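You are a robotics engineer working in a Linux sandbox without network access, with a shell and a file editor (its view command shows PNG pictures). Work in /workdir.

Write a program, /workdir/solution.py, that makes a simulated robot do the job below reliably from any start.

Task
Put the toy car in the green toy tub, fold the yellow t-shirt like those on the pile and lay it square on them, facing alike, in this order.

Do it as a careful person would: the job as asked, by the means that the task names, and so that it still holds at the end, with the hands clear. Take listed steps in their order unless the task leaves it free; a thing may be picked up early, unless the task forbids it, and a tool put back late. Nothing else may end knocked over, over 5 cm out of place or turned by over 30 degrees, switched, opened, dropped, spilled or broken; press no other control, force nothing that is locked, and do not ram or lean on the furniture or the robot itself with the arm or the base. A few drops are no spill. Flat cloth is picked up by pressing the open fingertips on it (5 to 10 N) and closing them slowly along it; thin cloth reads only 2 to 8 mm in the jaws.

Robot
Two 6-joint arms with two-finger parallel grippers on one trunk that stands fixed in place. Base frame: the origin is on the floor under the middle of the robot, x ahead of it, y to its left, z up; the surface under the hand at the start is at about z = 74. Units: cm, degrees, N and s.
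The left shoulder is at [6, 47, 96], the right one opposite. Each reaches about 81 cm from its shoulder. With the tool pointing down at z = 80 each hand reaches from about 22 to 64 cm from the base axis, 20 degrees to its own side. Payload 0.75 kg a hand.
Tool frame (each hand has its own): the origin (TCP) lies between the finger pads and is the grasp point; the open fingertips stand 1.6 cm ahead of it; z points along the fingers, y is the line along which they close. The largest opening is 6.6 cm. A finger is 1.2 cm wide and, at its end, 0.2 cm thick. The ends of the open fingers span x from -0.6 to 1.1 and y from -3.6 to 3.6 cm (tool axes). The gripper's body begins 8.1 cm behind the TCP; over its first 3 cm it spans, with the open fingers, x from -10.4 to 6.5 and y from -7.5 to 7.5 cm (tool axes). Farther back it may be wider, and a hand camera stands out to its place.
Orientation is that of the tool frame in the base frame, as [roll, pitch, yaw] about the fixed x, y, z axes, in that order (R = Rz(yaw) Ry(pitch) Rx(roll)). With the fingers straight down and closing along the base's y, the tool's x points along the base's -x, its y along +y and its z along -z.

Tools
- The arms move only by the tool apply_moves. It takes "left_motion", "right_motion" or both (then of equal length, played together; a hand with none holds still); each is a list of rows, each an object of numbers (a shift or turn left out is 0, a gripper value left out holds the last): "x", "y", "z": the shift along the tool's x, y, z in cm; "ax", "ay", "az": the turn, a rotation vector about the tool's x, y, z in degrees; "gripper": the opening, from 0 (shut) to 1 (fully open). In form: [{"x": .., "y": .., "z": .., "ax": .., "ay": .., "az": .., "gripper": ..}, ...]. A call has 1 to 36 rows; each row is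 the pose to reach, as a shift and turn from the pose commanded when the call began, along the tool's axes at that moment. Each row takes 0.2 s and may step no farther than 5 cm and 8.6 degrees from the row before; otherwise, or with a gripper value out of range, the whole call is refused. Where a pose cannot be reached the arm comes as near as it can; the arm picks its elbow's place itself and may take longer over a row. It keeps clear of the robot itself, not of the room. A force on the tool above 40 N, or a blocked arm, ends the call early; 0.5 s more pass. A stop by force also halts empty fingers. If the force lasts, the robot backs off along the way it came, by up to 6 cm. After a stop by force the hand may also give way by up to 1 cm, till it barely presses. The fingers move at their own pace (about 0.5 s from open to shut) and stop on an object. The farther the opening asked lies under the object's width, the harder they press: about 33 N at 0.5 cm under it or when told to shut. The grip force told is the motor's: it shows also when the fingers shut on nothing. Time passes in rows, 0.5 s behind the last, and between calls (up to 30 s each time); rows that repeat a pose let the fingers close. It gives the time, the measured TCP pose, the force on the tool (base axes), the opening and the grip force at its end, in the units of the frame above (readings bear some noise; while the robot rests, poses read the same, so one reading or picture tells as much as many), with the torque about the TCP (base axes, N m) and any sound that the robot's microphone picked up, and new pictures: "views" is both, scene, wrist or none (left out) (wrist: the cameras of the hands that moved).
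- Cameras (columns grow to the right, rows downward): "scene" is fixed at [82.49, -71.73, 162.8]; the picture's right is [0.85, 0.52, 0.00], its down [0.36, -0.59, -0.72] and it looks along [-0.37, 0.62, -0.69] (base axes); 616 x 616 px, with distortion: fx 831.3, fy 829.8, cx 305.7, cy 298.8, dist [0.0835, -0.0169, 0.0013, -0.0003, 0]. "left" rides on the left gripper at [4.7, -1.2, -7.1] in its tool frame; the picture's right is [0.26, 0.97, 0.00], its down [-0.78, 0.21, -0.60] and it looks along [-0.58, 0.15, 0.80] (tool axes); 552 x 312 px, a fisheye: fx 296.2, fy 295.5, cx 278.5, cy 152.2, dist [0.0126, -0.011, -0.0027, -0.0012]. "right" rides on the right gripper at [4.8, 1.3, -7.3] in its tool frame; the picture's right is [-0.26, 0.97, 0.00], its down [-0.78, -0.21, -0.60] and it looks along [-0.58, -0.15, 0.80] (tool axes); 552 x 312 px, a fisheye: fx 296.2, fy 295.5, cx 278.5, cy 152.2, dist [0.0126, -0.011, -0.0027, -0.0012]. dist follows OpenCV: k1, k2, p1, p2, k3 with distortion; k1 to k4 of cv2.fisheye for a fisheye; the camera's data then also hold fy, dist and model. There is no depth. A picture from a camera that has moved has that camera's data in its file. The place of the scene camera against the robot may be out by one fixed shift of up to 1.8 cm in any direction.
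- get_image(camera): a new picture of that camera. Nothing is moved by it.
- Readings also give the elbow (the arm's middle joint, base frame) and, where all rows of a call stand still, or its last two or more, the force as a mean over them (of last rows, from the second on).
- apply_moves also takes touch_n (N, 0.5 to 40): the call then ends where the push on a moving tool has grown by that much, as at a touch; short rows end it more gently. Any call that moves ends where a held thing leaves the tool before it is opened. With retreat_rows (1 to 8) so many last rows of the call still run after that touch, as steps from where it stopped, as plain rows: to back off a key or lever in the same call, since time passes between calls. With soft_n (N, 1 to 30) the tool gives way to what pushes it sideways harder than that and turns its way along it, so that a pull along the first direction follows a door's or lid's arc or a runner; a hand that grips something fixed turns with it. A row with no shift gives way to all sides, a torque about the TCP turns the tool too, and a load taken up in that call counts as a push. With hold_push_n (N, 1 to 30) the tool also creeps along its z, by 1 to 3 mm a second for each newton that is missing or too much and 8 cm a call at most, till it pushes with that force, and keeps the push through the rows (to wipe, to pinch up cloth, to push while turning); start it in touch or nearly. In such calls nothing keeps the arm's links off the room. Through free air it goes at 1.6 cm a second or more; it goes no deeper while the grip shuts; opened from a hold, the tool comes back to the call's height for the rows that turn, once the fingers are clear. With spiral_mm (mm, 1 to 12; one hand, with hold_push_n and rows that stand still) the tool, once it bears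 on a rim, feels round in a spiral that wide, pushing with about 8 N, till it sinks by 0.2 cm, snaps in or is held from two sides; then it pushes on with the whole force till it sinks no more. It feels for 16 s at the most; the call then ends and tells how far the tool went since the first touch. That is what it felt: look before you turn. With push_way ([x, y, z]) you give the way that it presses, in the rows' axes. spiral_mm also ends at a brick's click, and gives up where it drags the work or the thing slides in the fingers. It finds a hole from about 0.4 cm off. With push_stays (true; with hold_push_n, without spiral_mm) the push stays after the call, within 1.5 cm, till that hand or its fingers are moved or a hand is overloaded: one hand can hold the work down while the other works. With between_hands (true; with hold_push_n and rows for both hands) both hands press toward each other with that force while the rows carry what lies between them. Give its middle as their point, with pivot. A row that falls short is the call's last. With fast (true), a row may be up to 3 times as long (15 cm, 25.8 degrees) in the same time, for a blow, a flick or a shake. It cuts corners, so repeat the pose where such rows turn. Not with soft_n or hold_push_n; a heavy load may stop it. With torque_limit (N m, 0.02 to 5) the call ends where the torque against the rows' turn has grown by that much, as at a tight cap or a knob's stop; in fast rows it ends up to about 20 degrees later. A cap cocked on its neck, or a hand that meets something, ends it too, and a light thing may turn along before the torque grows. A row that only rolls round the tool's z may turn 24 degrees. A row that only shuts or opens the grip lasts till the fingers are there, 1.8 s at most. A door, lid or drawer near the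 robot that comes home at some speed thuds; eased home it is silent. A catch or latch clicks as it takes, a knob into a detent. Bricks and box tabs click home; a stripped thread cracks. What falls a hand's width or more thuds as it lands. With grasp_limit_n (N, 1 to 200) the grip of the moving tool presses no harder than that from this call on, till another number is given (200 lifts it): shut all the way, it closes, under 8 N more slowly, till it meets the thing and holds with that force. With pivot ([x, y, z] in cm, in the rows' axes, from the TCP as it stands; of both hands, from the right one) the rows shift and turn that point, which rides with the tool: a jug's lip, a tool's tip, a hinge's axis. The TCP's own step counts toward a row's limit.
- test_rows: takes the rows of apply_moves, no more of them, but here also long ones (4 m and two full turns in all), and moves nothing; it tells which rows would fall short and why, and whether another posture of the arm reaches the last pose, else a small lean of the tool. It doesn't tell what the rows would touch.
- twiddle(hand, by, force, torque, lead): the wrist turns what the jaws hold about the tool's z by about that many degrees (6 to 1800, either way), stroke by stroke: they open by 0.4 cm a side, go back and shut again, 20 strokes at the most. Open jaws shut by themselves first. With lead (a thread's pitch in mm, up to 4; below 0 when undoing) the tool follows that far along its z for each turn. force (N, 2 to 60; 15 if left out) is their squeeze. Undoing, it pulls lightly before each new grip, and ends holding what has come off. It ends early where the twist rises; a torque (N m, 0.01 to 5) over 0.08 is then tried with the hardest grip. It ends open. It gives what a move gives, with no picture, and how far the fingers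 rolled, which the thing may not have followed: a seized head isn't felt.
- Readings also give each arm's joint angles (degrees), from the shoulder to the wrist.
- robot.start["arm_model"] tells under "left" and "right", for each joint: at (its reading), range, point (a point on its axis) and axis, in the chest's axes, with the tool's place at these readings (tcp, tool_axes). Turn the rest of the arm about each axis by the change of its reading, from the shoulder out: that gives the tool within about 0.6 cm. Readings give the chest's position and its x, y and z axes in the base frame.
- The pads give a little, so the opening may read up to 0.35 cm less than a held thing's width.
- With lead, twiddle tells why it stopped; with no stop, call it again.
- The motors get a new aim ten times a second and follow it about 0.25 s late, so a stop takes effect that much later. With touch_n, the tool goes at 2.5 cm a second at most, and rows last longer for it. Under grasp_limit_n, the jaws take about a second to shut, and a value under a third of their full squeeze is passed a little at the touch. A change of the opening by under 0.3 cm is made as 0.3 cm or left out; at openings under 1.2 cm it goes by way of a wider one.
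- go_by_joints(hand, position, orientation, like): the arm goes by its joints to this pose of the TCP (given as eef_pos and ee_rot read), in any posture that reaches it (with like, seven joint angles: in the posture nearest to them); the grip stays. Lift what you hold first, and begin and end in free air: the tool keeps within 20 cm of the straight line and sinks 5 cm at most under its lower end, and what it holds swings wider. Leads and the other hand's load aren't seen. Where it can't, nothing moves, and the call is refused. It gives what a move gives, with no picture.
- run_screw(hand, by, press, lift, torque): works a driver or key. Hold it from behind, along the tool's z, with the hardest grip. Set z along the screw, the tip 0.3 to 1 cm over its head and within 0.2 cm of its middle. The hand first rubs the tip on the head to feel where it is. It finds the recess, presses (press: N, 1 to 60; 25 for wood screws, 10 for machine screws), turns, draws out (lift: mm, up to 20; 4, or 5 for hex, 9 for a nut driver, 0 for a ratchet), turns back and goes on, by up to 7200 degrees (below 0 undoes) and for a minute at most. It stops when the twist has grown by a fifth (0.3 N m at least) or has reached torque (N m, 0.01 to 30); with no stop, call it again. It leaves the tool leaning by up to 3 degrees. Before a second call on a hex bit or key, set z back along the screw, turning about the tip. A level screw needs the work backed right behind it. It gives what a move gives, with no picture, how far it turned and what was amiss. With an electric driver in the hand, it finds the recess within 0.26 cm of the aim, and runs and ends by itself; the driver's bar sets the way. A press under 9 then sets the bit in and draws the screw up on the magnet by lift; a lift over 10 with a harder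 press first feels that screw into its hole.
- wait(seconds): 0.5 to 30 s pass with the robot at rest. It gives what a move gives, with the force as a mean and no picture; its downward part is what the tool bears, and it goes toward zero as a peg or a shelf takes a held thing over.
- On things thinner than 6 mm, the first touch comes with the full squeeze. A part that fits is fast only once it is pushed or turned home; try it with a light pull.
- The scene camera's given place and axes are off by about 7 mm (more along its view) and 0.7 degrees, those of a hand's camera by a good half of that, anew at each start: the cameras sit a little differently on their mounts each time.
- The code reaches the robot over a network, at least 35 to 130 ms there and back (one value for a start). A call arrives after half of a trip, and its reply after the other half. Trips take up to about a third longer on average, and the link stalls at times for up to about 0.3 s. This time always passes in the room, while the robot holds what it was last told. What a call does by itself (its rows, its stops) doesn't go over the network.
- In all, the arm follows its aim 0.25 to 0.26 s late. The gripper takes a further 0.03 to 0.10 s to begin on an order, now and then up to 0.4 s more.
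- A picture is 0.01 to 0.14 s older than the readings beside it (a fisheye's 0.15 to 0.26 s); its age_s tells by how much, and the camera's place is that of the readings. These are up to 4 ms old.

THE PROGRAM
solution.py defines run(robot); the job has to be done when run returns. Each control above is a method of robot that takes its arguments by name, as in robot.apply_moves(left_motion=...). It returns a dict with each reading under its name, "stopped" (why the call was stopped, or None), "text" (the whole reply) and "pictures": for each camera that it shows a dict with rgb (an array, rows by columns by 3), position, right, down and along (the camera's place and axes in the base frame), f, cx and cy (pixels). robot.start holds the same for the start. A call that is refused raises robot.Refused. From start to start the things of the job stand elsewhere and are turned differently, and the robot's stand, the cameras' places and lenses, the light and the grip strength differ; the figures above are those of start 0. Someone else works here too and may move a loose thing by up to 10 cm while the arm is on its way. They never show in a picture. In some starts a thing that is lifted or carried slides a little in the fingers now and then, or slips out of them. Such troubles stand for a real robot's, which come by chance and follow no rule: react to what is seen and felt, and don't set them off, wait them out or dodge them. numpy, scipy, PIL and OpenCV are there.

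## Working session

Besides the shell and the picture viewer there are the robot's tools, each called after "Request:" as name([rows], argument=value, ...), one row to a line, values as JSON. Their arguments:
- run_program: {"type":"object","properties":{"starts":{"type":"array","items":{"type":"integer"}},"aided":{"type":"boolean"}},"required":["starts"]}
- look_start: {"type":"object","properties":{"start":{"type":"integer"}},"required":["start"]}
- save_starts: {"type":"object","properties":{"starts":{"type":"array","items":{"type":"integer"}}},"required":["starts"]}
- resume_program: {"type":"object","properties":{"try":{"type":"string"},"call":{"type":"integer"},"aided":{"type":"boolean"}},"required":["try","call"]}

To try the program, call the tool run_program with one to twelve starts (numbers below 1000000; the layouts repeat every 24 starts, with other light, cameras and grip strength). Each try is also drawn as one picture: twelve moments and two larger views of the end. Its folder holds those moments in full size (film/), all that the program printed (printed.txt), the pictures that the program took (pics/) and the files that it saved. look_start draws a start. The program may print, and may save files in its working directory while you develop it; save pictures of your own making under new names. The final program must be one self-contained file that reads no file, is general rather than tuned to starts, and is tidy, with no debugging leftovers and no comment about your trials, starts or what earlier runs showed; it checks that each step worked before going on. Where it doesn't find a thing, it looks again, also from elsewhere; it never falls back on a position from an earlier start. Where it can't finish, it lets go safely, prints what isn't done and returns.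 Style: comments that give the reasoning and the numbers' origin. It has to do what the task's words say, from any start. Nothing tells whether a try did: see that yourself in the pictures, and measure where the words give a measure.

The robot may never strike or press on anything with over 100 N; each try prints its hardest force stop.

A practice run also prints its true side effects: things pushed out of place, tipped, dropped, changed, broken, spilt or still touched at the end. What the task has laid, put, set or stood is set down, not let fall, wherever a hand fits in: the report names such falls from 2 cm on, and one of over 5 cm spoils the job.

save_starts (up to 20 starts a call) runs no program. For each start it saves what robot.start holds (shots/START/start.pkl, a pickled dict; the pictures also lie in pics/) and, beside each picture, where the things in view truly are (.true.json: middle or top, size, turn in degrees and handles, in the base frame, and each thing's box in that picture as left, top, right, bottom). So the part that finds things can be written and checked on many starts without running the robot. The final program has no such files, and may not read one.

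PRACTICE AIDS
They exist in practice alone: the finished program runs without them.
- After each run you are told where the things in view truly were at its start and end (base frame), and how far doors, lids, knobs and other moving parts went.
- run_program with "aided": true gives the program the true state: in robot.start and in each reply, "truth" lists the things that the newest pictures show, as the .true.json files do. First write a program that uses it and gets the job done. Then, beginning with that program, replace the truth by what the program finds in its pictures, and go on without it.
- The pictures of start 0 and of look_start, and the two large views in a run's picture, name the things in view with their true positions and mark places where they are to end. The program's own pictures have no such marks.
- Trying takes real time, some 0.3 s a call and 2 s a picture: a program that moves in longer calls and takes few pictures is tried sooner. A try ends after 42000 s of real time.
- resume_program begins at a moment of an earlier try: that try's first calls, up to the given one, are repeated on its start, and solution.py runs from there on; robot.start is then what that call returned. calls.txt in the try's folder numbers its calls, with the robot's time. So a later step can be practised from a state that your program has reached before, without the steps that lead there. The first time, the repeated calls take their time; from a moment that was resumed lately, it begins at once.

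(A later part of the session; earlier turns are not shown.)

View /workdir/dev/s.jpg

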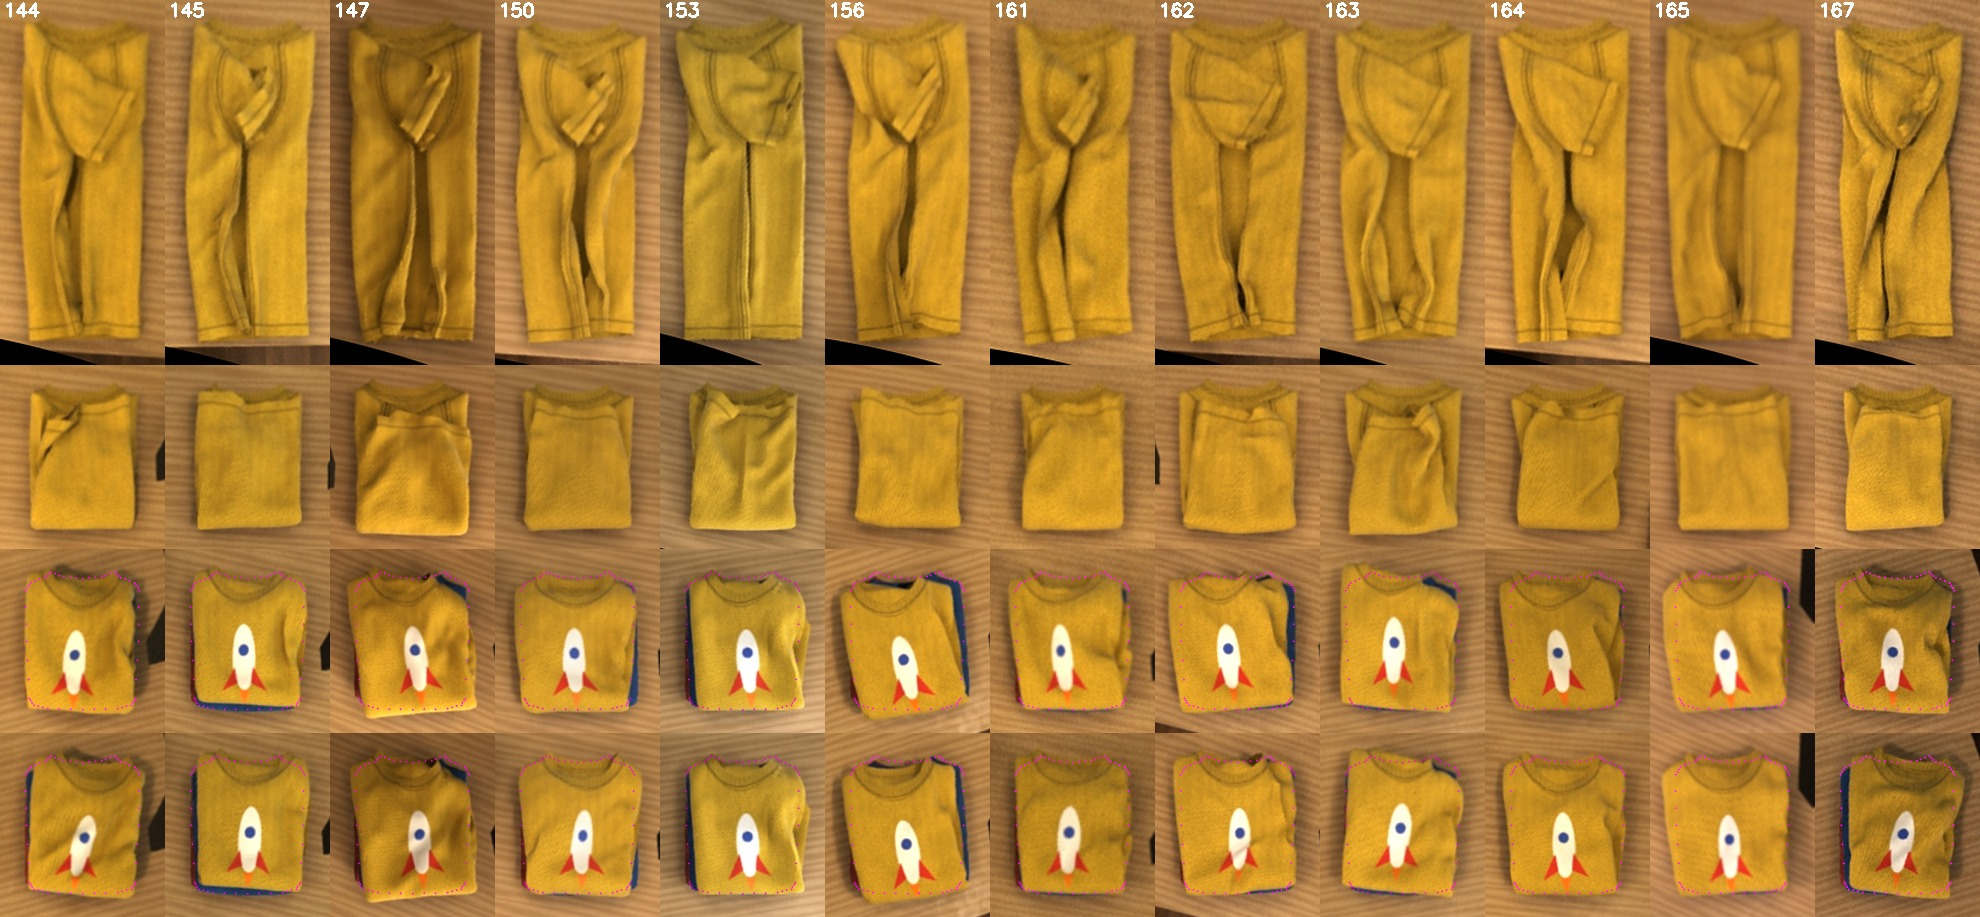

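```bash
cd /workdir; grep 'TRUTH yellow' runs/058_start165/log.txt | tail -1; for r in runs/058_start*; do echo "${r#*start} $(grep -hE '^(RESULT|STROKE)' $r/log.txt | sed 's/corners.*//; s/RESULT//; s/size//' | tr '\n' ' ') z $(grep 'TRUTH yellow' $r/log.txt | tail -$(grep -c ^RESULT $r/log.txt) | grep -o "top_z': [0-9.]*" | cut -c9- | tr '\n' ' ')"; done; python3 - <<'EOF'
import cv2,glob,numpy as np
rows=[]
for grp in ((144,145,147,150,153,156),(161,162,163,164,165,167)):
  for n in ('end','side'):
    ims=[]
    for s in grp:
        im=cv2.imread(sorted(glob.glob(f'runs/058_start{s}/top_*_{n}.png'))[-1])
        im=im[30:330,30:330] if n=='end' else im[70:270]
        g=im.astype(float); g=np.clip((g/np.percentile(g[...,2],95))**1.1*225,0,255).astype(np.uint8)
        cv2.putText(g,str(s),(5,20),0,.7,(255,255,255),2); ims.append(g)
    rows.append(np.hstack(ims))
cv2.imwrite('dev/s.jpg',np.vstack(rows))
EOF
```

```text
  TRUTH yellow t-shirt {'centre': [41.4, -54.5, 79.4], 'corners': [[29.0, -51.1, 78.8], [35.6, -66.2, 79.4], [54.4, -58.6, 78.6], [46.6, -41.4, 77.6]], 'top_z': 81.6, 'own_corners': [[49.3, -49.1, 79.3], [49.3, -53.4, 79.3], [43.4, -47.7, 79.1], [48.1, -52.3, 80.1]], 'lies_open': 0.28, 'neck': [51.7, -49.9, 78.3]}
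144  [-0.12  0.54] 0.0  22.31 17.17  STROKE 1.0 3.01 5.89 5.74  [-0.04 -0.27] -4.0  21.98 17.16   z 82.5 81.7 
145  [ 0.68 -0.08] -3.5  20.87 18.23  STROKE -1.1 2.08 5.57 5.79  [ 0.64 -0.6 ] -3.5  21.13 18.1   z 82.6 81.8 
147  [ 0.43 -0.09] 5.5  23.38 19.11  STROKE 4.3 2.06 5.78 5.86  [ 0.44 -0.33] 5.5  23.45 18.78   z 82.6 81.9 
150  [-0.22  0.38] -0.5  22.06 19.0  STROKE 0.7 2.77 5.64 5.73  [ 0.18 -0.25] -1.5  22.02 19.17   z 82.3 82.1 
153  [ 0.04 -1.23] 0.5  21.58 18.67   z 83.0 
156  [-0.64  0.85] 8.5  21.9 17.51  STROKE 6.0 3.48 5.5 5.62  [-0.64  0.63] 7.0  22.15 17.61   z 82.6 82.1 
161  [0.18 0.31] 2.0  21.81 18.99  STROKE 2.2 2.66 5.53 5.88  [ 0.48 -0.15] 0.0  22.19 18.29   z 82.7 82.2 
162  [-0.06  1.22] 4.0  21.49 18.58  STROKE 3.4 3.5 5.53 5.83  [0.56 0.18] 3.5  22.73 18.99   z 83.1 81.8 
163  [0.64 0.71] -3.0  22.53 18.56  STROKE -0.8 3.26 5.52 5.72  [0.44 0.08] -6.0  21.71 18.28   z 83.2 81.9 
164  [0.06 0.75] 2.0  21.84 19.21  STROKE 2.2 3.32 5.38 5.55  [0.21 0.58] -0.5  22.36 19.39   z 83.8 82.4 
165  [0.37 0.94] 4.0  21.91 19.39  STROKE 3.4 3.5 5.54 5.67  [0.48 0.72] 4.0  22.1 19.72   z 82.0 81.6 
167  [0.04 0.69] 0.0  22.66 18.04  STROKE 1.0 3.23 5.33 5.65  [ 0.34 -0.62] -7.0  22.43 17.83   z 83.9 82.5 
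```

View /workdir/dev/s.jpg

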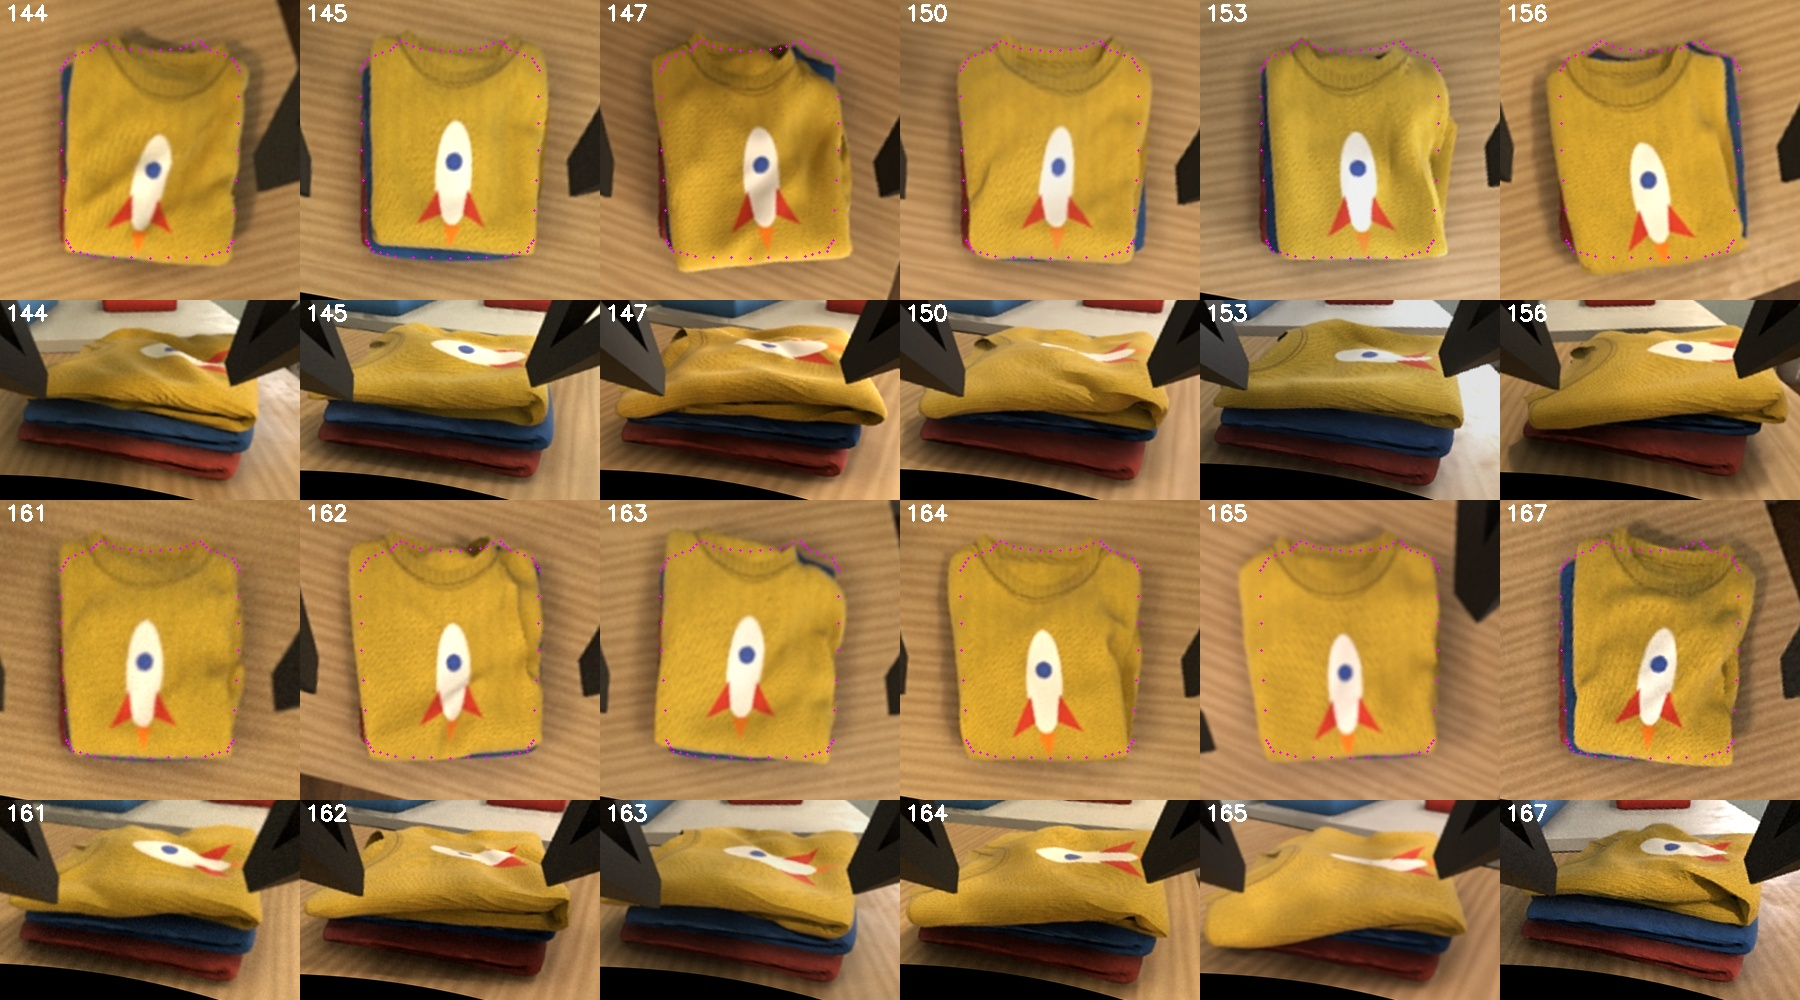

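```bash
cd /workdir && for r in 058_start156 057_start132 058_start144 058_start167 058_start163 058_start153 058_start164 058_start165; do echo $r; grep -hE '^(TWIST|ROLLS|END)' runs/$r/log.txt | cut -c1-220; done; grep -B3 -A8 '^TWIST' runs/058_start156/log.txt | grep -E '^[0-9]' | cut -c1-150
```

```text
058_start156
ROLLS [-40, 10, 55, 55, 55, 55, 55] lean 20.0 offset 5.17
TWIST -25 [37, 20, 20, 20, 20, 20, 20, 20] yaw [-7, 0, 0, 0, 0, 0, 0, 0] roll [55, 55, 55, 55]
END off [ 0.54 -3.96] 7.69 0.78
057_start132
ROLLS [-37, 10, 55, 55, 55, 55, 55] lean 20.0 offset 6.71
TWIST -25 [40, 22, 20, 20, 20, 20, 20, 20] yaw [-8, 2, 0, 0, 0, 0, 0, 0] roll [55, 55, 55, 55]
END off [ 0.45 -5.02] 7.39 0.62
058_start144
ROLLS [-40, 10, 55, 55, 55, 55, 55] lean 20.0 offset 4.85
TWIST -23 [22, 20, 20, 20, 20, 20, 20, 20] yaw [-1, 0, 0, 0, 0, 0, 0, 0] roll [55, 55, 55, 55]
END off [ 0.46 -3.48] 6.66 0.77
058_start167
ROLLS [-40, 10, 55, 55, 55, 55, 55] lean 9.7 offset 5.83
TWIST -24 [10, 10, 10, 10, 10, 10, 10, 10] yaw [-1, 0, 0, 0, 0, 0, 0, 0] roll [55, 55, 55, 55]
END off [-0.06 -4.81] 7.48 0.45
058_start163
ROLLS [-40, 10, 55, 55, 55, 55, 55] lean 1.79 offset 5.55
TWIST -16 [2, 2, 2, 2, 2, 2, 2, 2] yaw [-1, 0, 0, 0, 0, 0, 0, 0] roll [55, 55, 55, 55]
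END off [ 0.18 -4.19] 7.21 0.7
058_start153
ROLLS [-40, 10, 55, 55, 55, 55, 55] lean 7.91 offset 5.84
TWIST -14 [8, 8, 8, 8, 8, 8, 8, 8] yaw [-1, 0, 0, 0, 0, 0, 0, 0] roll [55, 55, 55, 55]
END off [ 0.31 -4.99] 8.04 0.66
058_start164
ROLLS [-40, 10, 55, 55, 55, 55, 55] lean -0.22 offset 5.26
TWIST 4 [0, 0, 0, 0, 0, 0, 0, 0] yaw [1, 0, 0, 0, 0, 0, 0, 0] roll [55, 55, 55, 55]
END off [ 0.24 -4.03] 6.88 0.62
058_start165
ROLLS [-40, 10, 55, 55, 55, 55, 55] lean -0.59 offset 6.69
TWIST 22 [-1, -1, -1, -1, -1, -1, -1, -1] yaw [0, 0, 0, 0, 0, 0, 0, 0] roll [55, 55, 55, 55]
END off [ 0.25 -4.99] 6.73 0.6
143 lead<page_turn r 267.8 [ 37.  -55.4  82.4] err [ 0.   0.6 -0.1] F [-1.7, 6.3, 3.7] op 0.78 20.4  
144 lead<page_turn r 269.0 [ 37.4 -54.3  80.5] err [ 0.2 -0.1  0.2] F [0.7, -1.6, 3.3] op 0.78 19.9  
145 page_turn<put_on_pile r 270.4 [ 37.8 -53.5  81.7] err [ 0.1  0.3 -0.2] F [2.7, -5.6, -5.8] op 3.98 0.8  
146 page_turn<put_on_pile r 272.4 [ 36.3 -57.3  87.6] err [-0.1  0.7 -0.6] F [0.4, 1.6, -5.5] op 3.98 0.2  
147 look<measure_packet r 275.5 [ 34.3 -45.  111.2] err [-0.2 -0.5 -0. ] F [-7.0, -1.2, -4.8] op 6.59 0.1  
```

```bash
cd /workdir && ls dev dev/src && wc -l dev/src/* && cat dev/src/a_geometry.py dev/src/b_arm.py
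```

```text
dev:
brief.py
build.py
cam.py
camfits.pkl
dry.py
e1.py
e2.py
e3.py
e4.py
e5.py
e6.py
e7.py
fake.py
fit0.py
fk.sh
kin.py
lib0.py
lib1.py
m0.jpg
m1.jpg
m2.jpg
mont.py
rep.py
rot.py
row.py
s.jpg
see.sh
sheet.py
src
src_011
src_027
src_037
src_039
src_043
src_044
src_046
st.py
strips.py
sum.py
sv.py
top.py
tops.py
tz.py
view.py
x
x2.sh
xb.py
xr.py

dev/src:
a_geometry.py
b_arm.py
c_vision.py
d_car.py
e_shirt.py
f_run.py
z_dev.py
  131 dev/src/a_geometry.py
  273 dev/src/b_arm.py
  186 dev/src/c_vision.py
  157 dev/src/d_car.py
  447 dev/src/e_shirt.py
   60 dev/src/f_run.py
   55 dev/src/z_dev.py
 1309 total
"""Put the toy car in the tub, fold the yellow t-shirt and lay it on the pile.

The left hand moves the car. The right hand does all the cloth work, since it alone
reaches both the shirt and the pile. The shirt lies face down, so its sides and then
its hem are folded onto its back, and the packet is turned over on its way to the pile.
Lengths are in cm and angles in degrees.
"""
import cv2
import numpy as np
from scipy.optimize import least_squares
from scipy.spatial.transform import Rotation
from scipy.stats import theilslopes

UP = np.array([0.0, 0.0, 1.0])
TABLE = 74.0        # height of the work top, from the robot's description
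TIP = 1.6           # the fingertips stand this far ahead of the TCP
JAWS = 6.6          # the largest opening
# The front of the gripper's body and the ends of the open fingers, in tool axes from the fingertips.
BODY = np.array([(x, y, -8.1 - TIP) for x in (-10.4, -2, 6.5) for y in (-7.5, 7.5)])
HAND = np.vstack([BODY, [(0, -3.6, 0), (0, 3.6, 0)]])
STAND = 18.2, 87.0  # the robot keeps its hands out of the space behind this x and under this z


class Unfinished(Exception):
    """A step could not be done; the message tells why."""


# ---------------------------------------------------------------- geometry

def unit(vector):
    vector = np.asarray(vector, float)
    return vector / np.linalg.norm(vector)


def wrap(angle, period=360.0):
    return (angle + period / 2) % period - period / 2


def heading(yaw):
    return np.array([np.cos(np.radians(yaw)), np.sin(np.radians(yaw)), 0.0])


def azimuth(vector):
    return np.degrees(np.arctan2(vector[1], vector[0]))


def turned(rotvec):
    return Rotation.from_rotvec(rotvec).as_matrix()


def spin(axis, angle):
    return turned(unit(axis) * np.radians(angle))


def tool(yaw, lean=0.0, roll=0.0):
    """Tool axes with the fingers down and the jaws closing across the azimuth `yaw`.

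    `lean` points the fingers toward that azimuth, `roll` toward its left.
    """
    return spin(UP, yaw) @ spin([1, 0, 0], roll) @ spin([0, -1, 0], lean) @ np.diag([-1.0, 1.0, -1.0])


class Frame:
    """A flat frame on the table: `a` runs along the azimuth `yaw`, `b` to its left."""

    def __init__(self, origin, yaw):
        self.origin = np.array(origin[:2], float)
        self.yaw = wrap(yaw)
        self.ahead, self.left = heading(yaw), heading(yaw + 90)
        self.axes = np.array([self.ahead[:2], self.left[:2]])

    def at(self, a, b, z=TABLE):
        return np.append(self.origin + np.array([a, b]) @ self.axes, z)

    def local(self, points):
        return (np.asarray(points)[..., :2] - self.origin) @ self.axes.T

    def moved(self, a, b, turn=0.0):
        return Frame(self.at(a, b), self.yaw + turn)


def mirrored(half):
    """The closed outline, counter-clockwise, whose left half (b >= 0) is given from near to far."""
    half = np.array(half, float)
    return np.vstack([half * [1, -1], half[::-1]])


def segments(chain):
    """Starts, spans and outward normals of the pieces of a counter-clockwise chain of points."""
    starts, spans = chain[:-1], np.diff(chain, axis=0)
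    real = np.linalg.norm(spans, axis=1) > 1e-6
    starts, spans = starts[real], spans[real]
    return starts, spans, spans[:, ::-1] * [1, -1] / np.linalg.norm(spans, axis=1)[:, None]


def nearest_pieces(chain, points, normals):
    """For each edge point: distance to the nearest piece that faces its way, that piece's
    normal, and the offset along this normal."""
    starts, spans, outward = segments(chain)
    offsets = points[:, None] - starts
    share = np.clip((offsets * spans).sum(2) / (spans ** 2).sum(1), 0, 1)
    distance = np.linalg.norm(offsets - share[..., None] * spans, axis=2)
    distance[normals @ outward.T < 0.7] += 100.0        # over 45 degrees apart: another edge
    rows, piece = np.arange(len(points)), distance.argmin(1)
    return distance[rows, piece], outward[piece], (offsets[rows, piece] * outward[piece]).sum(1)


def register(chain, edge, frame, gate=5.0):
    """Shift and turn `frame` until `chain` lies on the seen edge.

    Returns the frame and the share of the chain's length that has seen edge on it.
    """
    points, normals = edge
    if len(points) < 10:
        return frame, 0.0
    middle = chain.mean(0)
    for reach in np.geomspace(gate, 0.8, 12):           # narrow the gate as the fit settles
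        local = frame.local(points)
        distance, outward, offset = nearest_pieces(chain, local, normals @ frame.axes.T)
        weight = (distance < reach) / (1 + (2 * offset / reach) ** 2)
        lever = local - middle
        slopes = np.c_[outward, lever[:, 0] * outward[:, 1] - lever[:, 1] * outward[:, 0]]
        damping = np.diag([2.0, 2.0, 100.0])            # what no edge shows stays as it was
        a, b, turn = np.linalg.solve(slopes.T * weight @ slopes + damping, slopes.T @ (weight * offset))
        frame = frame.moved(*(middle + [a, b]), np.degrees(turn)).moved(*-middle)
    starts, spans, _ = segments(chain)
    marks = np.vstack([start + span * np.arange(0, 1, 0.5 / np.linalg.norm(span))[:, None]
                       for start, span in zip(starts, spans)])
    gaps = np.linalg.norm(marks[:, None] - frame.local(points), axis=2).min(1)
    return frame, float((gaps < 0.8).mean())


# ---------------------------------------------------------------- arms

class Arm:
    """One arm. Poses are (fingertip point, tool axes) as they truly are in the room.

    The readings come from the motors and are some degrees off. `fault` holds the offsets of
    the six joints, the hand camera's shift and turn on its mount, and a shift of the whole
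    arm; `calibrate` finds them, and every pose is converted with them.
    """

    # How large these faults are expected to be. The wrist's are the "2 to 6 degrees" of the
    # robot's description; the others keep the fingertips within its "some millimetres".
    spread = np.array([0.7, 0.7, 1.0, 2.5, 3.0, 3.0] + [0.3] * 3 + [0.4] * 3 + [0.35, 0.35, 0.7])

    def __init__(self, robot, side):
        self.robot, self.side, self.reply = robot, side, robot.start
        model = robot.start["arm_model"][side]
        joints = np.array(model["point"], float)
        self.shoulder = joints[1] + robot.start["chest position"]
        self.upper = np.linalg.norm(joints[3] - joints[1])
        self.fore = np.linalg.norm(joints[5] - joints[3])
        self.hand = np.linalg.norm(model["tcp"] - joints[5]) + TIP
        self.fault = np.zeros(15)
        self.aim = self.reading()       # rows count from the commanded pose, so keep track of it
        self.grip = 1.0
        self.obstacles = {}             # the frames of things to keep clear of, by their kind
        tip, axes = self.aim
        self.lens = axes.T @ (robot.start["pictures"][side]["position"] - tip)
        # The joints' offsets leave the fingertips about right in the middle of the work space.
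        middle = np.array([45.0, self.shoulder[1] / 2, 85.0])
        _, hinges, pivots = self.posture(middle, tool(0))
        self.neutral = np.cross(hinges, middle - pivots).T

    # -- kinematics

    def posture(self, tip, axes):
        """(span to the wrist, forearm roll, wrist pitch, hand roll), joint axes, points on them."""
        wrist = tip - self.hand * axes[:, 2]
        out = wrist - self.shoulder
        span = np.linalg.norm(out)
        level = unit(out * [1, 1, 0])
        across = np.cross(UP, level)
        cosine = (self.upper ** 2 + span ** 2 - self.fore ** 2) / (2 * self.upper * span)
        rise = np.arcsin(out[2] / span) + np.arccos(np.clip(cosine, -1, 1))
        elbow = self.shoulder + self.upper * (np.cos(rise) * level + np.sin(rise) * UP)
        fore, fingers = unit(wrist - elbow), axes[:, 2]
        hinge = unit(np.cross(fore, fingers) + 1e-9 * across)
        angles = np.degrees([np.arctan2(np.cross(across, hinge) @ fore, across @ hinge),
                             np.arccos(np.clip(fore @ fingers, -1, 1)),
                             np.arctan2(np.cross(hinge, axes[:, 1]) @ fingers, hinge @ axes[:, 1])])
        return ((span, *angles), np.array([UP, across, across, fore, hinge, fingers]),
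                np.array([self.shoulder, self.shoulder, elbow, wrist, wrist, wrist]))

    def gain(self, pose, camera=None):
        """The matrix from `fault` to the shift and turn of the fingertips, or of the camera."""
        _, hinges, pivots = self.posture(*pose)
        point = pose[0] if camera is None else camera
        gain = np.zeros((6, 15))
        gain[:3, :6] = np.radians(np.cross(hinges, point - pivots).T - self.neutral)
        gain[3:, :6] = np.radians(hinges.T)
        gain[:3, 12:] = np.eye(3)
        if camera is not None:
            gain[:3, 6:9], gain[3:, 9:12] = pose[1], np.radians(pose[1])
        return gain

    def convert(self, pose, sign):
        """From a pose as read to the true one (sign 1), or back (sign -1)."""
        error = sign * self.gain(pose) @ self.fault
        return pose[0] + error[:3], turned(error[3:]) @ pose[1]

    def reaches(self, tip, axes, span=58.0):
        """Whether the pose is well inside the joints' ranges. The arm is 60.6 long to the
        wrist; near that stretch it sags, and its reckoned force nears the 40 N stop."""
        (length, fore_roll, pitch, hand_roll), _, _ = self.posture(*self.convert((tip, axes), -1))
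        hand = tip + HAND @ axes.T
        on_stand = np.any((hand[:, 0] < STAND[0]) & (hand[:, 2] < STAND[1]))
        return (14 < length < span and 12 < pitch < 118 and abs(fore_roll) < 140 and abs(hand_roll) < 165
                and not on_stand and (tip + BODY @ axes.T)[:, 2].min() > TABLE + 0.2)

    def bumps(self, tip, axes):
        """Whether the gripper's body comes within 4 cm of an obstacle's sides and 1 cm of its top."""
        body = tip + BODY @ axes.T
        return any(np.any(np.all(np.abs(frame.local(body)) < [kind.length / 2 + 4, kind.width / 2 + 4], axis=1)
                          & (body[:, 2] < kind.height + 1.5))
                   for kind, frame in self.obstacles.items())

    def tilted(self, tip, axes, span=58.0):
        """The least lean from or toward the shoulder that brings the pose in reach, and that pose."""
        across = heading(azimuth(tip - self.shoulder) - 90)
        for lean in sorted(range(-44, 90, 2), key=abs):
            if self.reaches(tip, spin(across, lean) @ axes, span):
                return abs(lean), (tip, spin(across, lean) @ axes)
        return np.inf, None

    def stance(self, tip, yaw, roll=0.0, lean=0.0, most=46):
        """The pose at `tip`, tilted no more than the reach asks. The hand gives up its roll
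        rather than tilt by more than `most` degrees, or bump into something."""
        options = []
        for share in np.linspace(1, 0, 11 if roll else 2):
            cost, pose = self.tilted(tip, tool(yaw, lean, roll * share), 58.5 - 0.5 * share)
            options.append((cost + 100 * bool(pose and self.bumps(*pose)), pose))
            if options[-1][0] <= most:
                break
        pose = min(options, key=lambda option: option[0])[1]
        if pose is None:
            raise Unfinished("the %s hand doesn't reach %s" % (self.side, np.round(tip)))
        return pose

    def level_stance(self, tip, yaw, roll=0.0):
        """As `stance`, with both fingertips at one height; if need be the jaws give up some of
        their yaw for it. Beyond 45 degrees of lean the gripper's body would near the table."""
        radial = wrap(azimuth(tip - self.shoulder) - yaw, 180)
        for share in np.linspace(0, 1, 5):
            for lean in sorted(range(-44, 45, 2), key=abs):
                axes = tool(yaw + share * radial, lean, roll)
                if self.reaches(tip, axes, 58 + share):
                    return tip, axes
        raise Unfinished("the %s hand doesn't reach %s" % (self.side, np.round(tip)))

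    # -- readings

    def reading(self):
        axes = Rotation.from_euler("xyz", self.reply[self.side + "_ee_rot"], degrees=True).as_matrix()
        return np.array(self.reply[self.side + "_eef_pos"], float) + TIP * axes[:, 2], axes

    def pose(self):
        return self.convert(self.reading(), 1)

    def goal(self):
        return self.convert(self.aim, 1)

    def opening(self):
        return self.reply[self.side + "_opening"]

    def squeeze(self):
        return self.reply[self.side + "_grasp_force"]

    # -- moves

    def send(self, poses, **options):
        """One call through poses given as read. Returns whether it ran to its end."""
        tip, axes = self.aim
        rows = []
        for point, turn in poses:
            shift = axes.T @ (point - tip) - TIP * (axes.T @ turn[:, 2] - UP)
            rotvec = np.degrees(Rotation.from_matrix(axes.T @ turn).as_rotvec())
            values = [*shift, *rotvec, self.grip]
            rows.append(dict(zip(("x", "y", "z", "ax", "ay", "az", "gripper"), map(float, values))))
        self.reply = self.robot.apply_moves(**{self.side + "_motion": rows}, **options)
        dev_call(self, poses[-1], options)  #DEV
        self.aim = poses[-1]
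        if self.reply["stopped"] or "out of reach" in self.reply["text"]:
            self.aim = self.reading()
            return False
        if "hold_push_n" in options:    # the aim has crept to about 0.8 under the hand
            self.aim = np.append(self.aim[0][:2], self.reading()[0][2] - 0.8), self.aim[1]
        return True

    def move(self, *poses, opening=None, step=4.0, turn=7.0, rest=0, **options):
        """Go through the poses on straight lines, by `step` cm and `turn` degrees a row at most."""
        if opening is not None:
            self.grip = min(1.0, opening / JAWS)
        rows, (tip, axes) = [], self.aim
        for pose in poses:
            to_tip, to_axes = self.convert(pose, -1)
            rotvec = Rotation.from_matrix(axes.T @ to_axes).as_rotvec()
            count = int(np.ceil(max(np.linalg.norm(to_tip - tip) / step,
                                    np.degrees(np.linalg.norm(rotvec)) / turn, 1e-6)))
            rows += [(tip + (to_tip - tip) * k, axes @ turned(rotvec * k))
                     for k in np.arange(1, count + 1) / count]
            tip, axes = to_tip, to_axes
        rows += [(tip, axes)] * rest
        return all(self.send(rows[i:i + 36], **options) for i in range(0, len(rows), 36))

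    def stay(self, rows, opening=None, **options):
        return self.move(opening=opening, rest=rows, **options)

    def pushing(self, force):
        """The options for a push straight down."""
        return dict(hold_push_n=force, push_way=[float(v) for v in self.aim[1].T @ -UP])

    def shortfall(self, tip):
        """What friction and sag have left between the fingertips and `tip`."""
        return tip - self.pose()[0]

    def travel(self, pose, opening=None):
        """Go to a pose through free air: first up, then over, then down."""
        clear = TABLE + 10.0            # over the tub, the pile and the robot's own stand
        for _ in range(3):              # friction alone can set off a force stop
            start, way = self.goal(), []
            if np.linalg.norm((pose[0] - start[0])[:2]) > 3 or np.trace(pose[1].T @ start[1]) < 2.5:
                first, last = (self.raised(end, max(clear, end[0][2])) for end in (start, pose))
                way = [first] * int(start[0][2] < clear - 1) + [self.midway(first, last), last]
            if self.move(*way, pose, opening=opening, rest=1):
                return
        raise Unfinished("the %s arm is blocked: %s" % (self.side, self.reply["stopped"]))

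    def midway(self, first, last):
        """The pose between two, with the hand's roll halfway: its joint can't pass 180 degrees."""
        tip, fingers = (first[0] + last[0]) / 2, unit(first[1][:, 2] + last[1][:, 2])
        axes = Rotation.align_vectors([fingers, first[1][:, 1]], [UP, [0, 1, 0]], [1e4, 1])[0].as_matrix()
        rolls = [self.posture(*pose)[0][3] for pose in (first, last, (tip, axes))]
        return tip, axes @ spin(UP, (rolls[0] + rolls[1]) / 2 - rolls[2])

    def raised(self, pose, height):
        """The pose lifted to `height`, and drawn toward the shoulder if that keeps it in reach."""
        tip = np.append(pose[0][:2], height)
        inward = unit((self.shoulder - tip) * [1, 1, 0])
        back = next((d for d in range(10) if self.reaches(tip + d * inward, pose[1], 58.5)), 0)
        return tip + back * inward, pose[1]

    # -- looking

    def viewpoint(self, target, yaw, distance, slant=0.0):
        """The pose that shows `target` between the open fingertips, from about `distance` away and
        `slant` degrees off the vertical, or as near to that as the arm reaches. None if there is none."""
        sight = unit(-self.lens)
        offset = np.degrees(np.arctan2(-sight[0], sight[2]))
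        wishes = sorted((nearer + 0.4 * abs(more) + 0.1 * abs(swing), nearer, more, swing)
                        for nearer in np.arange(0, distance / 3, 2)
                        for more in range(-20, 45, 4) for swing in (0, -25, 25))
        for _, nearer, more, swing in wishes:
            axes = tool(yaw + swing, slant + more - offset)
            tip = target - axes @ sight * (distance - nearer - np.linalg.norm(self.lens))
            if tip[0] > min(STAND[0] + 4, target[0] - 1) and self.reaches(tip, axes, 57.0):
                return tip, axes
        return None

    def look(self, target, yaw, distance, slant=0.0):
        """A picture from that viewpoint."""
        pose = self.viewpoint(target, yaw, distance, slant)
        if pose is None:
            raise Unfinished("the %s hand can't look at %s" % (self.side, np.round(target)))
        self.travel(pose, opening=JAWS)
        # A push leaves the commanded height uncertain; here it is seen free of load.
        self.aim = self.aim[0] + 0.5 * UP * (self.reading()[0] - self.aim[0]), self.aim[1]
        return self.picture()

    def picture(self):
        reply = self.robot.get_image(camera=self.side)
        dev_picture(self, reply)  #DEV
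        return self.view(reply)

    def view(self, reply):
        picture = reply["pictures"][self.side]
        return View(picture, self, self.gain(self.reading(), np.array(picture["position"])))

    def park(self):
        """Set down what the jaws may still hold, and go out of the way."""
        if self.grip == 0:
            tip, axes = self.goal()
            self.move((np.append(tip[:2], TABLE + 1.5), axes), step=0.5, touch_n=12)
            self.stay(3, opening=self.opening() + 2)
        self.travel(self.stance(np.array([32.0, 0.8 * self.shoulder[1], TABLE + 24]), 0), opening=JAWS)


class SceneCamera:
    """The fixed camera; `fault` is its shift (up to 1.8 + 0.7 cm) and turn (0.7 degrees)."""

    spread = np.array([1.3] * 3 + [0.6] * 3)

    def __init__(self, robot):
        self.robot, self.fault = robot, np.zeros(6)

    def picture(self):
        reply = self.robot.get_image(camera="scene")
        dev_picture(None, reply)  #DEV
        return self.view(reply)

    def view(self, reply):
        return View(reply["pictures"]["scene"], self, np.diag([1.0] * 3 + [np.radians(1)] * 3))
```

```bash
cd /workdir && cat dev/src/c_vision.py
```

```text
# ---------------------------------------------------------------- seeing

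class View:
    """A picture with its camera, placed by what its owner's `fault` is at the time of use."""

    def __init__(self, picture, owner, gain):
        self.owner, self.gain = owner, gain
        self.rgb = picture["rgb"]  #DEV
        self.told = (np.array(picture["position"], float),
                     np.array([picture[name] for name in ("right", "down", "along")], float))
        self.focal = picture["f"]
        self.matrix = np.array([[picture["f"], 0, picture["cx"]], [0, picture["fy"], picture["cy"]], [0, 0, 1.0]])
        self.dist = np.array(picture["dist"], float)
        self.fisheye = picture["model"] == "fisheye"
        self.sort_colours(picture["rgb"])

    def sort_colours(self, rgb):
        """Sort the pixels by colour ratios, which shadows leave alone. In logarithms,
        green / blue is about 0.4 on wood and 1.0 on the shirt, red / green 0.25 on both,
        0.9 on red paint, -0.4 on the tub and -0.25 on the blue shirt."""
        red, green, blue = (cv2.GaussianBlur(rgb.astype(np.float32), (0, 0), 0.8) + 3).transpose(2, 0, 1)
        redness, yellowness = np.log(red / green), np.log(green / blue)
        bright = np.maximum(np.maximum(red, green), blue)
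        warm = (redness > 0.03) & (redness < 0.5) & (bright > 50)
        values, limit = yellowness[warm & (yellowness > 0.2)], 0.68
        for _ in range(5):      # the colour cast differs, so put the limit midway between the two
            low, high = values[values < limit], values[values > limit]
            if min(len(low), len(high)) > 500:
                limit = np.clip((np.median(low) + np.median(high)) / 2, 0.56, 0.8)
        masks = {"yellow": warm & (yellowness > limit),
                 "red": (redness > 0.62) & (yellowness < 0.75) & (bright > 45),
                 "green": (redness < -0.1) & (yellowness > 0.55) & (bright > 35),
                 "blue": (redness < -0.03) & (yellowness < -0.1) & (bright > 45)}
        self.masks = {name: cv2.morphologyEx(mask.astype(np.uint8), cv2.MORPH_OPEN, np.ones((3, 3)))
                      for name, mask in masks.items()}
        # The robot is dark grey. Where it shows, the picture tells nothing about the table.
        grey = (bright < 0.55 * np.percentile(bright, 75)) & (np.abs(redness) + np.abs(yellowness) < 0.75)
        dark = (grey | (bright < 35)) & ~(masks["blue"] & (yellowness < -0.2))
        self.hidden = cv2.morphologyEx(dark.astype(np.uint8), cv2.MORPH_OPEN, np.ones((5, 5)))
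        self.hidden = cv2.dilate(self.hidden, np.ones((9, 9)))
        self.hidden[:3] = self.hidden[-3:] = self.hidden[:, :3] = self.hidden[:, -3:] = 1

    def camera(self):
        error = self.gain @ self.owner.fault
        return self.told[0] + error[:3], self.told[1] @ turned(error[3:]).T

    def rays(self, pixels):
        """Unit rays in the camera's axes."""
        pixels = np.asarray(pixels, float).reshape(-1, 1, 2)
        undistort = cv2.fisheye.undistortPoints if self.fisheye else cv2.undistortPoints
        rays = np.c_[undistort(pixels, self.matrix, self.dist)[:, 0], np.ones(len(pixels))]
        return rays / np.linalg.norm(rays, axis=1)[:, None]

    def ground(self, rays, height):
        """Where the rays meet the level plane at `height`, and how far off that is."""
        position, axes = self.camera()
        rays = rays @ axes
        ranges = (height - position[2]) / np.minimum(rays[:, 2], -0.05)
        return position[:2] + rays[:, :2] * ranges[:, None], ranges

    def pixels(self, points):
        """Where points of the room show in the picture; far outside it if they don't."""
        position, axes = self.camera()
        local = (points.reshape(-1, 3) - position) @ axes.T
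        outside = local[:, 2] < (0.4 if self.fisheye else 0.8) * np.linalg.norm(local, axis=1)
        local[outside] = UP
        project = cv2.fisheye.projectPoints if self.fisheye else cv2.projectPoints
        pixels = project(local[:, None], np.zeros(3), np.zeros(3), self.matrix, self.dist)[0][:, 0]
        pixels[outside] = -1000
        return pixels.reshape(*points.shape[:-1], 2).astype(np.float32)

    def border(self, colour):
        """Rays through the outer border of the colour's patches, and through pixels just outside it."""
        mask = self.masks[colour]
        contours = [c[:, 0] for c in cv2.findContours(mask, cv2.RETR_EXTERNAL, cv2.CHAIN_APPROX_NONE)[0]
                    if cv2.contourArea(c) > 200]
        inner, outer = [np.zeros((0, 2))], [np.zeros((0, 2))]
        for contour in contours:
            along = np.roll(contour, -3, 0) - np.roll(contour, 3, 0) + 1e-3
            along /= np.linalg.norm(along, axis=1)[:, None]
            seen = self.hidden[contour[:, 1], contour[:, 0]] == 0
            # The border runs half a pixel outside the patch's last pixels.
            pixels = (contour + 0.5 * along[:, ::-1] * [-1, 1])[seen]
            inner.append(pixels)
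            outer.append(pixels + along[seen])
        inner, outer = np.vstack(inner), np.vstack(outer)
        return (self.rays(inner), self.rays(outer)) if len(inner) else (np.zeros((0, 3)),) * 2

    def on_plane(self, border, height):
        """A border's points on the plane at `height`, their outward normals and their ranges."""
        points, ranges = self.ground(border[0], height)
        along = self.ground(border[1], height)[0] - points
        return points, along[:, ::-1] * [1, -1] / (np.linalg.norm(along, axis=1)[:, None] + 1e-9), ranges


def seen_edge(views, colour, height):
    """The colour's border in all the views, as points on a level plane and outward normals."""
    parts = [view.on_plane(view.border(colour), height) for view in views]
    return np.vstack([part[0] for part in parts]), np.vstack([part[1] for part in parts])


class Plan:
    """The views' votes on a level grid: above 0 where the colour shows, below 0 where another does."""

    def __init__(self, views, colour, height, frame, half_size, cell):
        self.frame, self.cell = frame, cell
        self.half = np.round(np.array(half_size) / cell).astype(int)
        a, b = np.meshgrid(*(np.arange(-n, n + 1) * cell for n in self.half))
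        points = np.dstack([frame.origin + np.dstack([a, b]) @ frame.axes, np.full(a.shape, height)])
        self.votes = np.zeros(a.shape, np.float32)
        for view in views:
            vote = np.where(view.masks[colour], 1, np.where(view.hidden, 0, -1)).astype(np.float32)
            self.votes += cv2.remap(vote, view.pixels(points), None, cv2.INTER_NEAREST)

    def place(self, column, row, turn):
        return self.frame.moved(*(np.array([column, row]) - self.half) * self.cell, turn)

    def patches(self, gap):
        """(frame at the middle, along the long side; length; width; area) of each patch, with
        gaps up to `gap` wide closed."""
        kernel = cv2.getStructuringElement(cv2.MORPH_ELLIPSE, (int(gap / self.cell) | 1,) * 2)
        mask = cv2.morphologyEx((self.votes > 0).astype(np.uint8), cv2.MORPH_CLOSE, kernel)
        found = []
        for contour in cv2.findContours(mask, cv2.RETR_EXTERNAL, cv2.CHAIN_APPROX_NONE)[0]:
            middle, (length, width), turn = cv2.minAreaRect(contour)
            if width > length:
                length, width, turn = width, length, turn + 90
            found.append((self.place(*middle, turn), (length + 1) * self.cell, (width + 1) * self.cell,
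                          cv2.contourArea(contour) * self.cell ** 2))
        return found

    def best_match(self, outline):
        """The frame in which the outline covers most of the colour and least of anything else."""
        middle = outline.mean(0)
        radius = int(np.linalg.norm(outline - middle, axis=1).max() / self.cell) + 2
        votes = np.where(self.votes > 0, 2.0, np.sign(self.votes)).astype(np.float32)
        best = -np.inf, None
        for turn in range(0, 360, 4):
            corners = (outline - middle) @ Frame([0, 0], turn).axes / self.cell + radius
            shape = cv2.fillPoly(np.zeros((2 * radius + 1,) * 2, np.float32), [np.round(corners).astype(np.int32)], 1)
            _, score, _, place = cv2.minMaxLoc(cv2.filter2D(votes, -1, shape, borderType=cv2.BORDER_CONSTANT))
            if score > best[0]:
                best = score, self.place(*place, turn).moved(*-middle)
        return best[1]


def whole_table(views, colour, height, cell):
    """A plan of all that either hand can reach."""
    return Plan(views, colour, height, Frame([48, 0], 0), (40, 100), cell)


def calibrate(views, outline, frame, height):
    """Find the faults of the views' owners, and the frame of a flat yellow thing of known outline.

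    Returns that frame and each view's remaining misfit in pixels.
    """
    owners = list(dict.fromkeys(view.owner for view in views))
    spread = np.concatenate([owner.spread for owner in owners])
    cuts = np.cumsum([len(owner.spread) for owner in owners])[:-1]
    borders = [(view, view.border("yellow")) for view in views]
    borders = [(view, [rays[::len(rays) // 70 + 1] for rays in border])
               for view, border in borders if len(border[0]) > 60]

    def misfits(guess):
        for owner, fault in zip(owners, np.split(guess[3:] * spread, cuts)):
            owner.fault = fault
        place, found = frame.moved(*guess[:3]), []
        for view, border in borders:
            points, normals, ranges = view.on_plane(border, height)
            distance, _, offset = nearest_pieces(outline, place.local(points), normals @ place.axes.T)
            found.append(np.sign(offset) * distance * view.focal / ranges)
        return found

    def residuals(guess, scale):
        pixels = np.concatenate(misfits(guess))
        softened = np.sign(pixels) * scale * np.sqrt(np.log1p((pixels / scale) ** 2))
        return np.append(softened / 3, guess[3:])   # neighbouring points share their error: 3 px each

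    if not borders:
        return frame, [np.inf]
    guess = np.zeros(3 + len(spread))
    for scale in (15, 5, 1.5):      # 4 degrees at the wrist are 20 px; strays are weighed down by steps
        guess = least_squares(residuals, guess, args=(scale,), max_nfev=12, ftol=1e-3).x
    return frame.moved(*guess[:3]), [float(np.median(np.abs(misfit))) for misfit in misfits(guess)]
```

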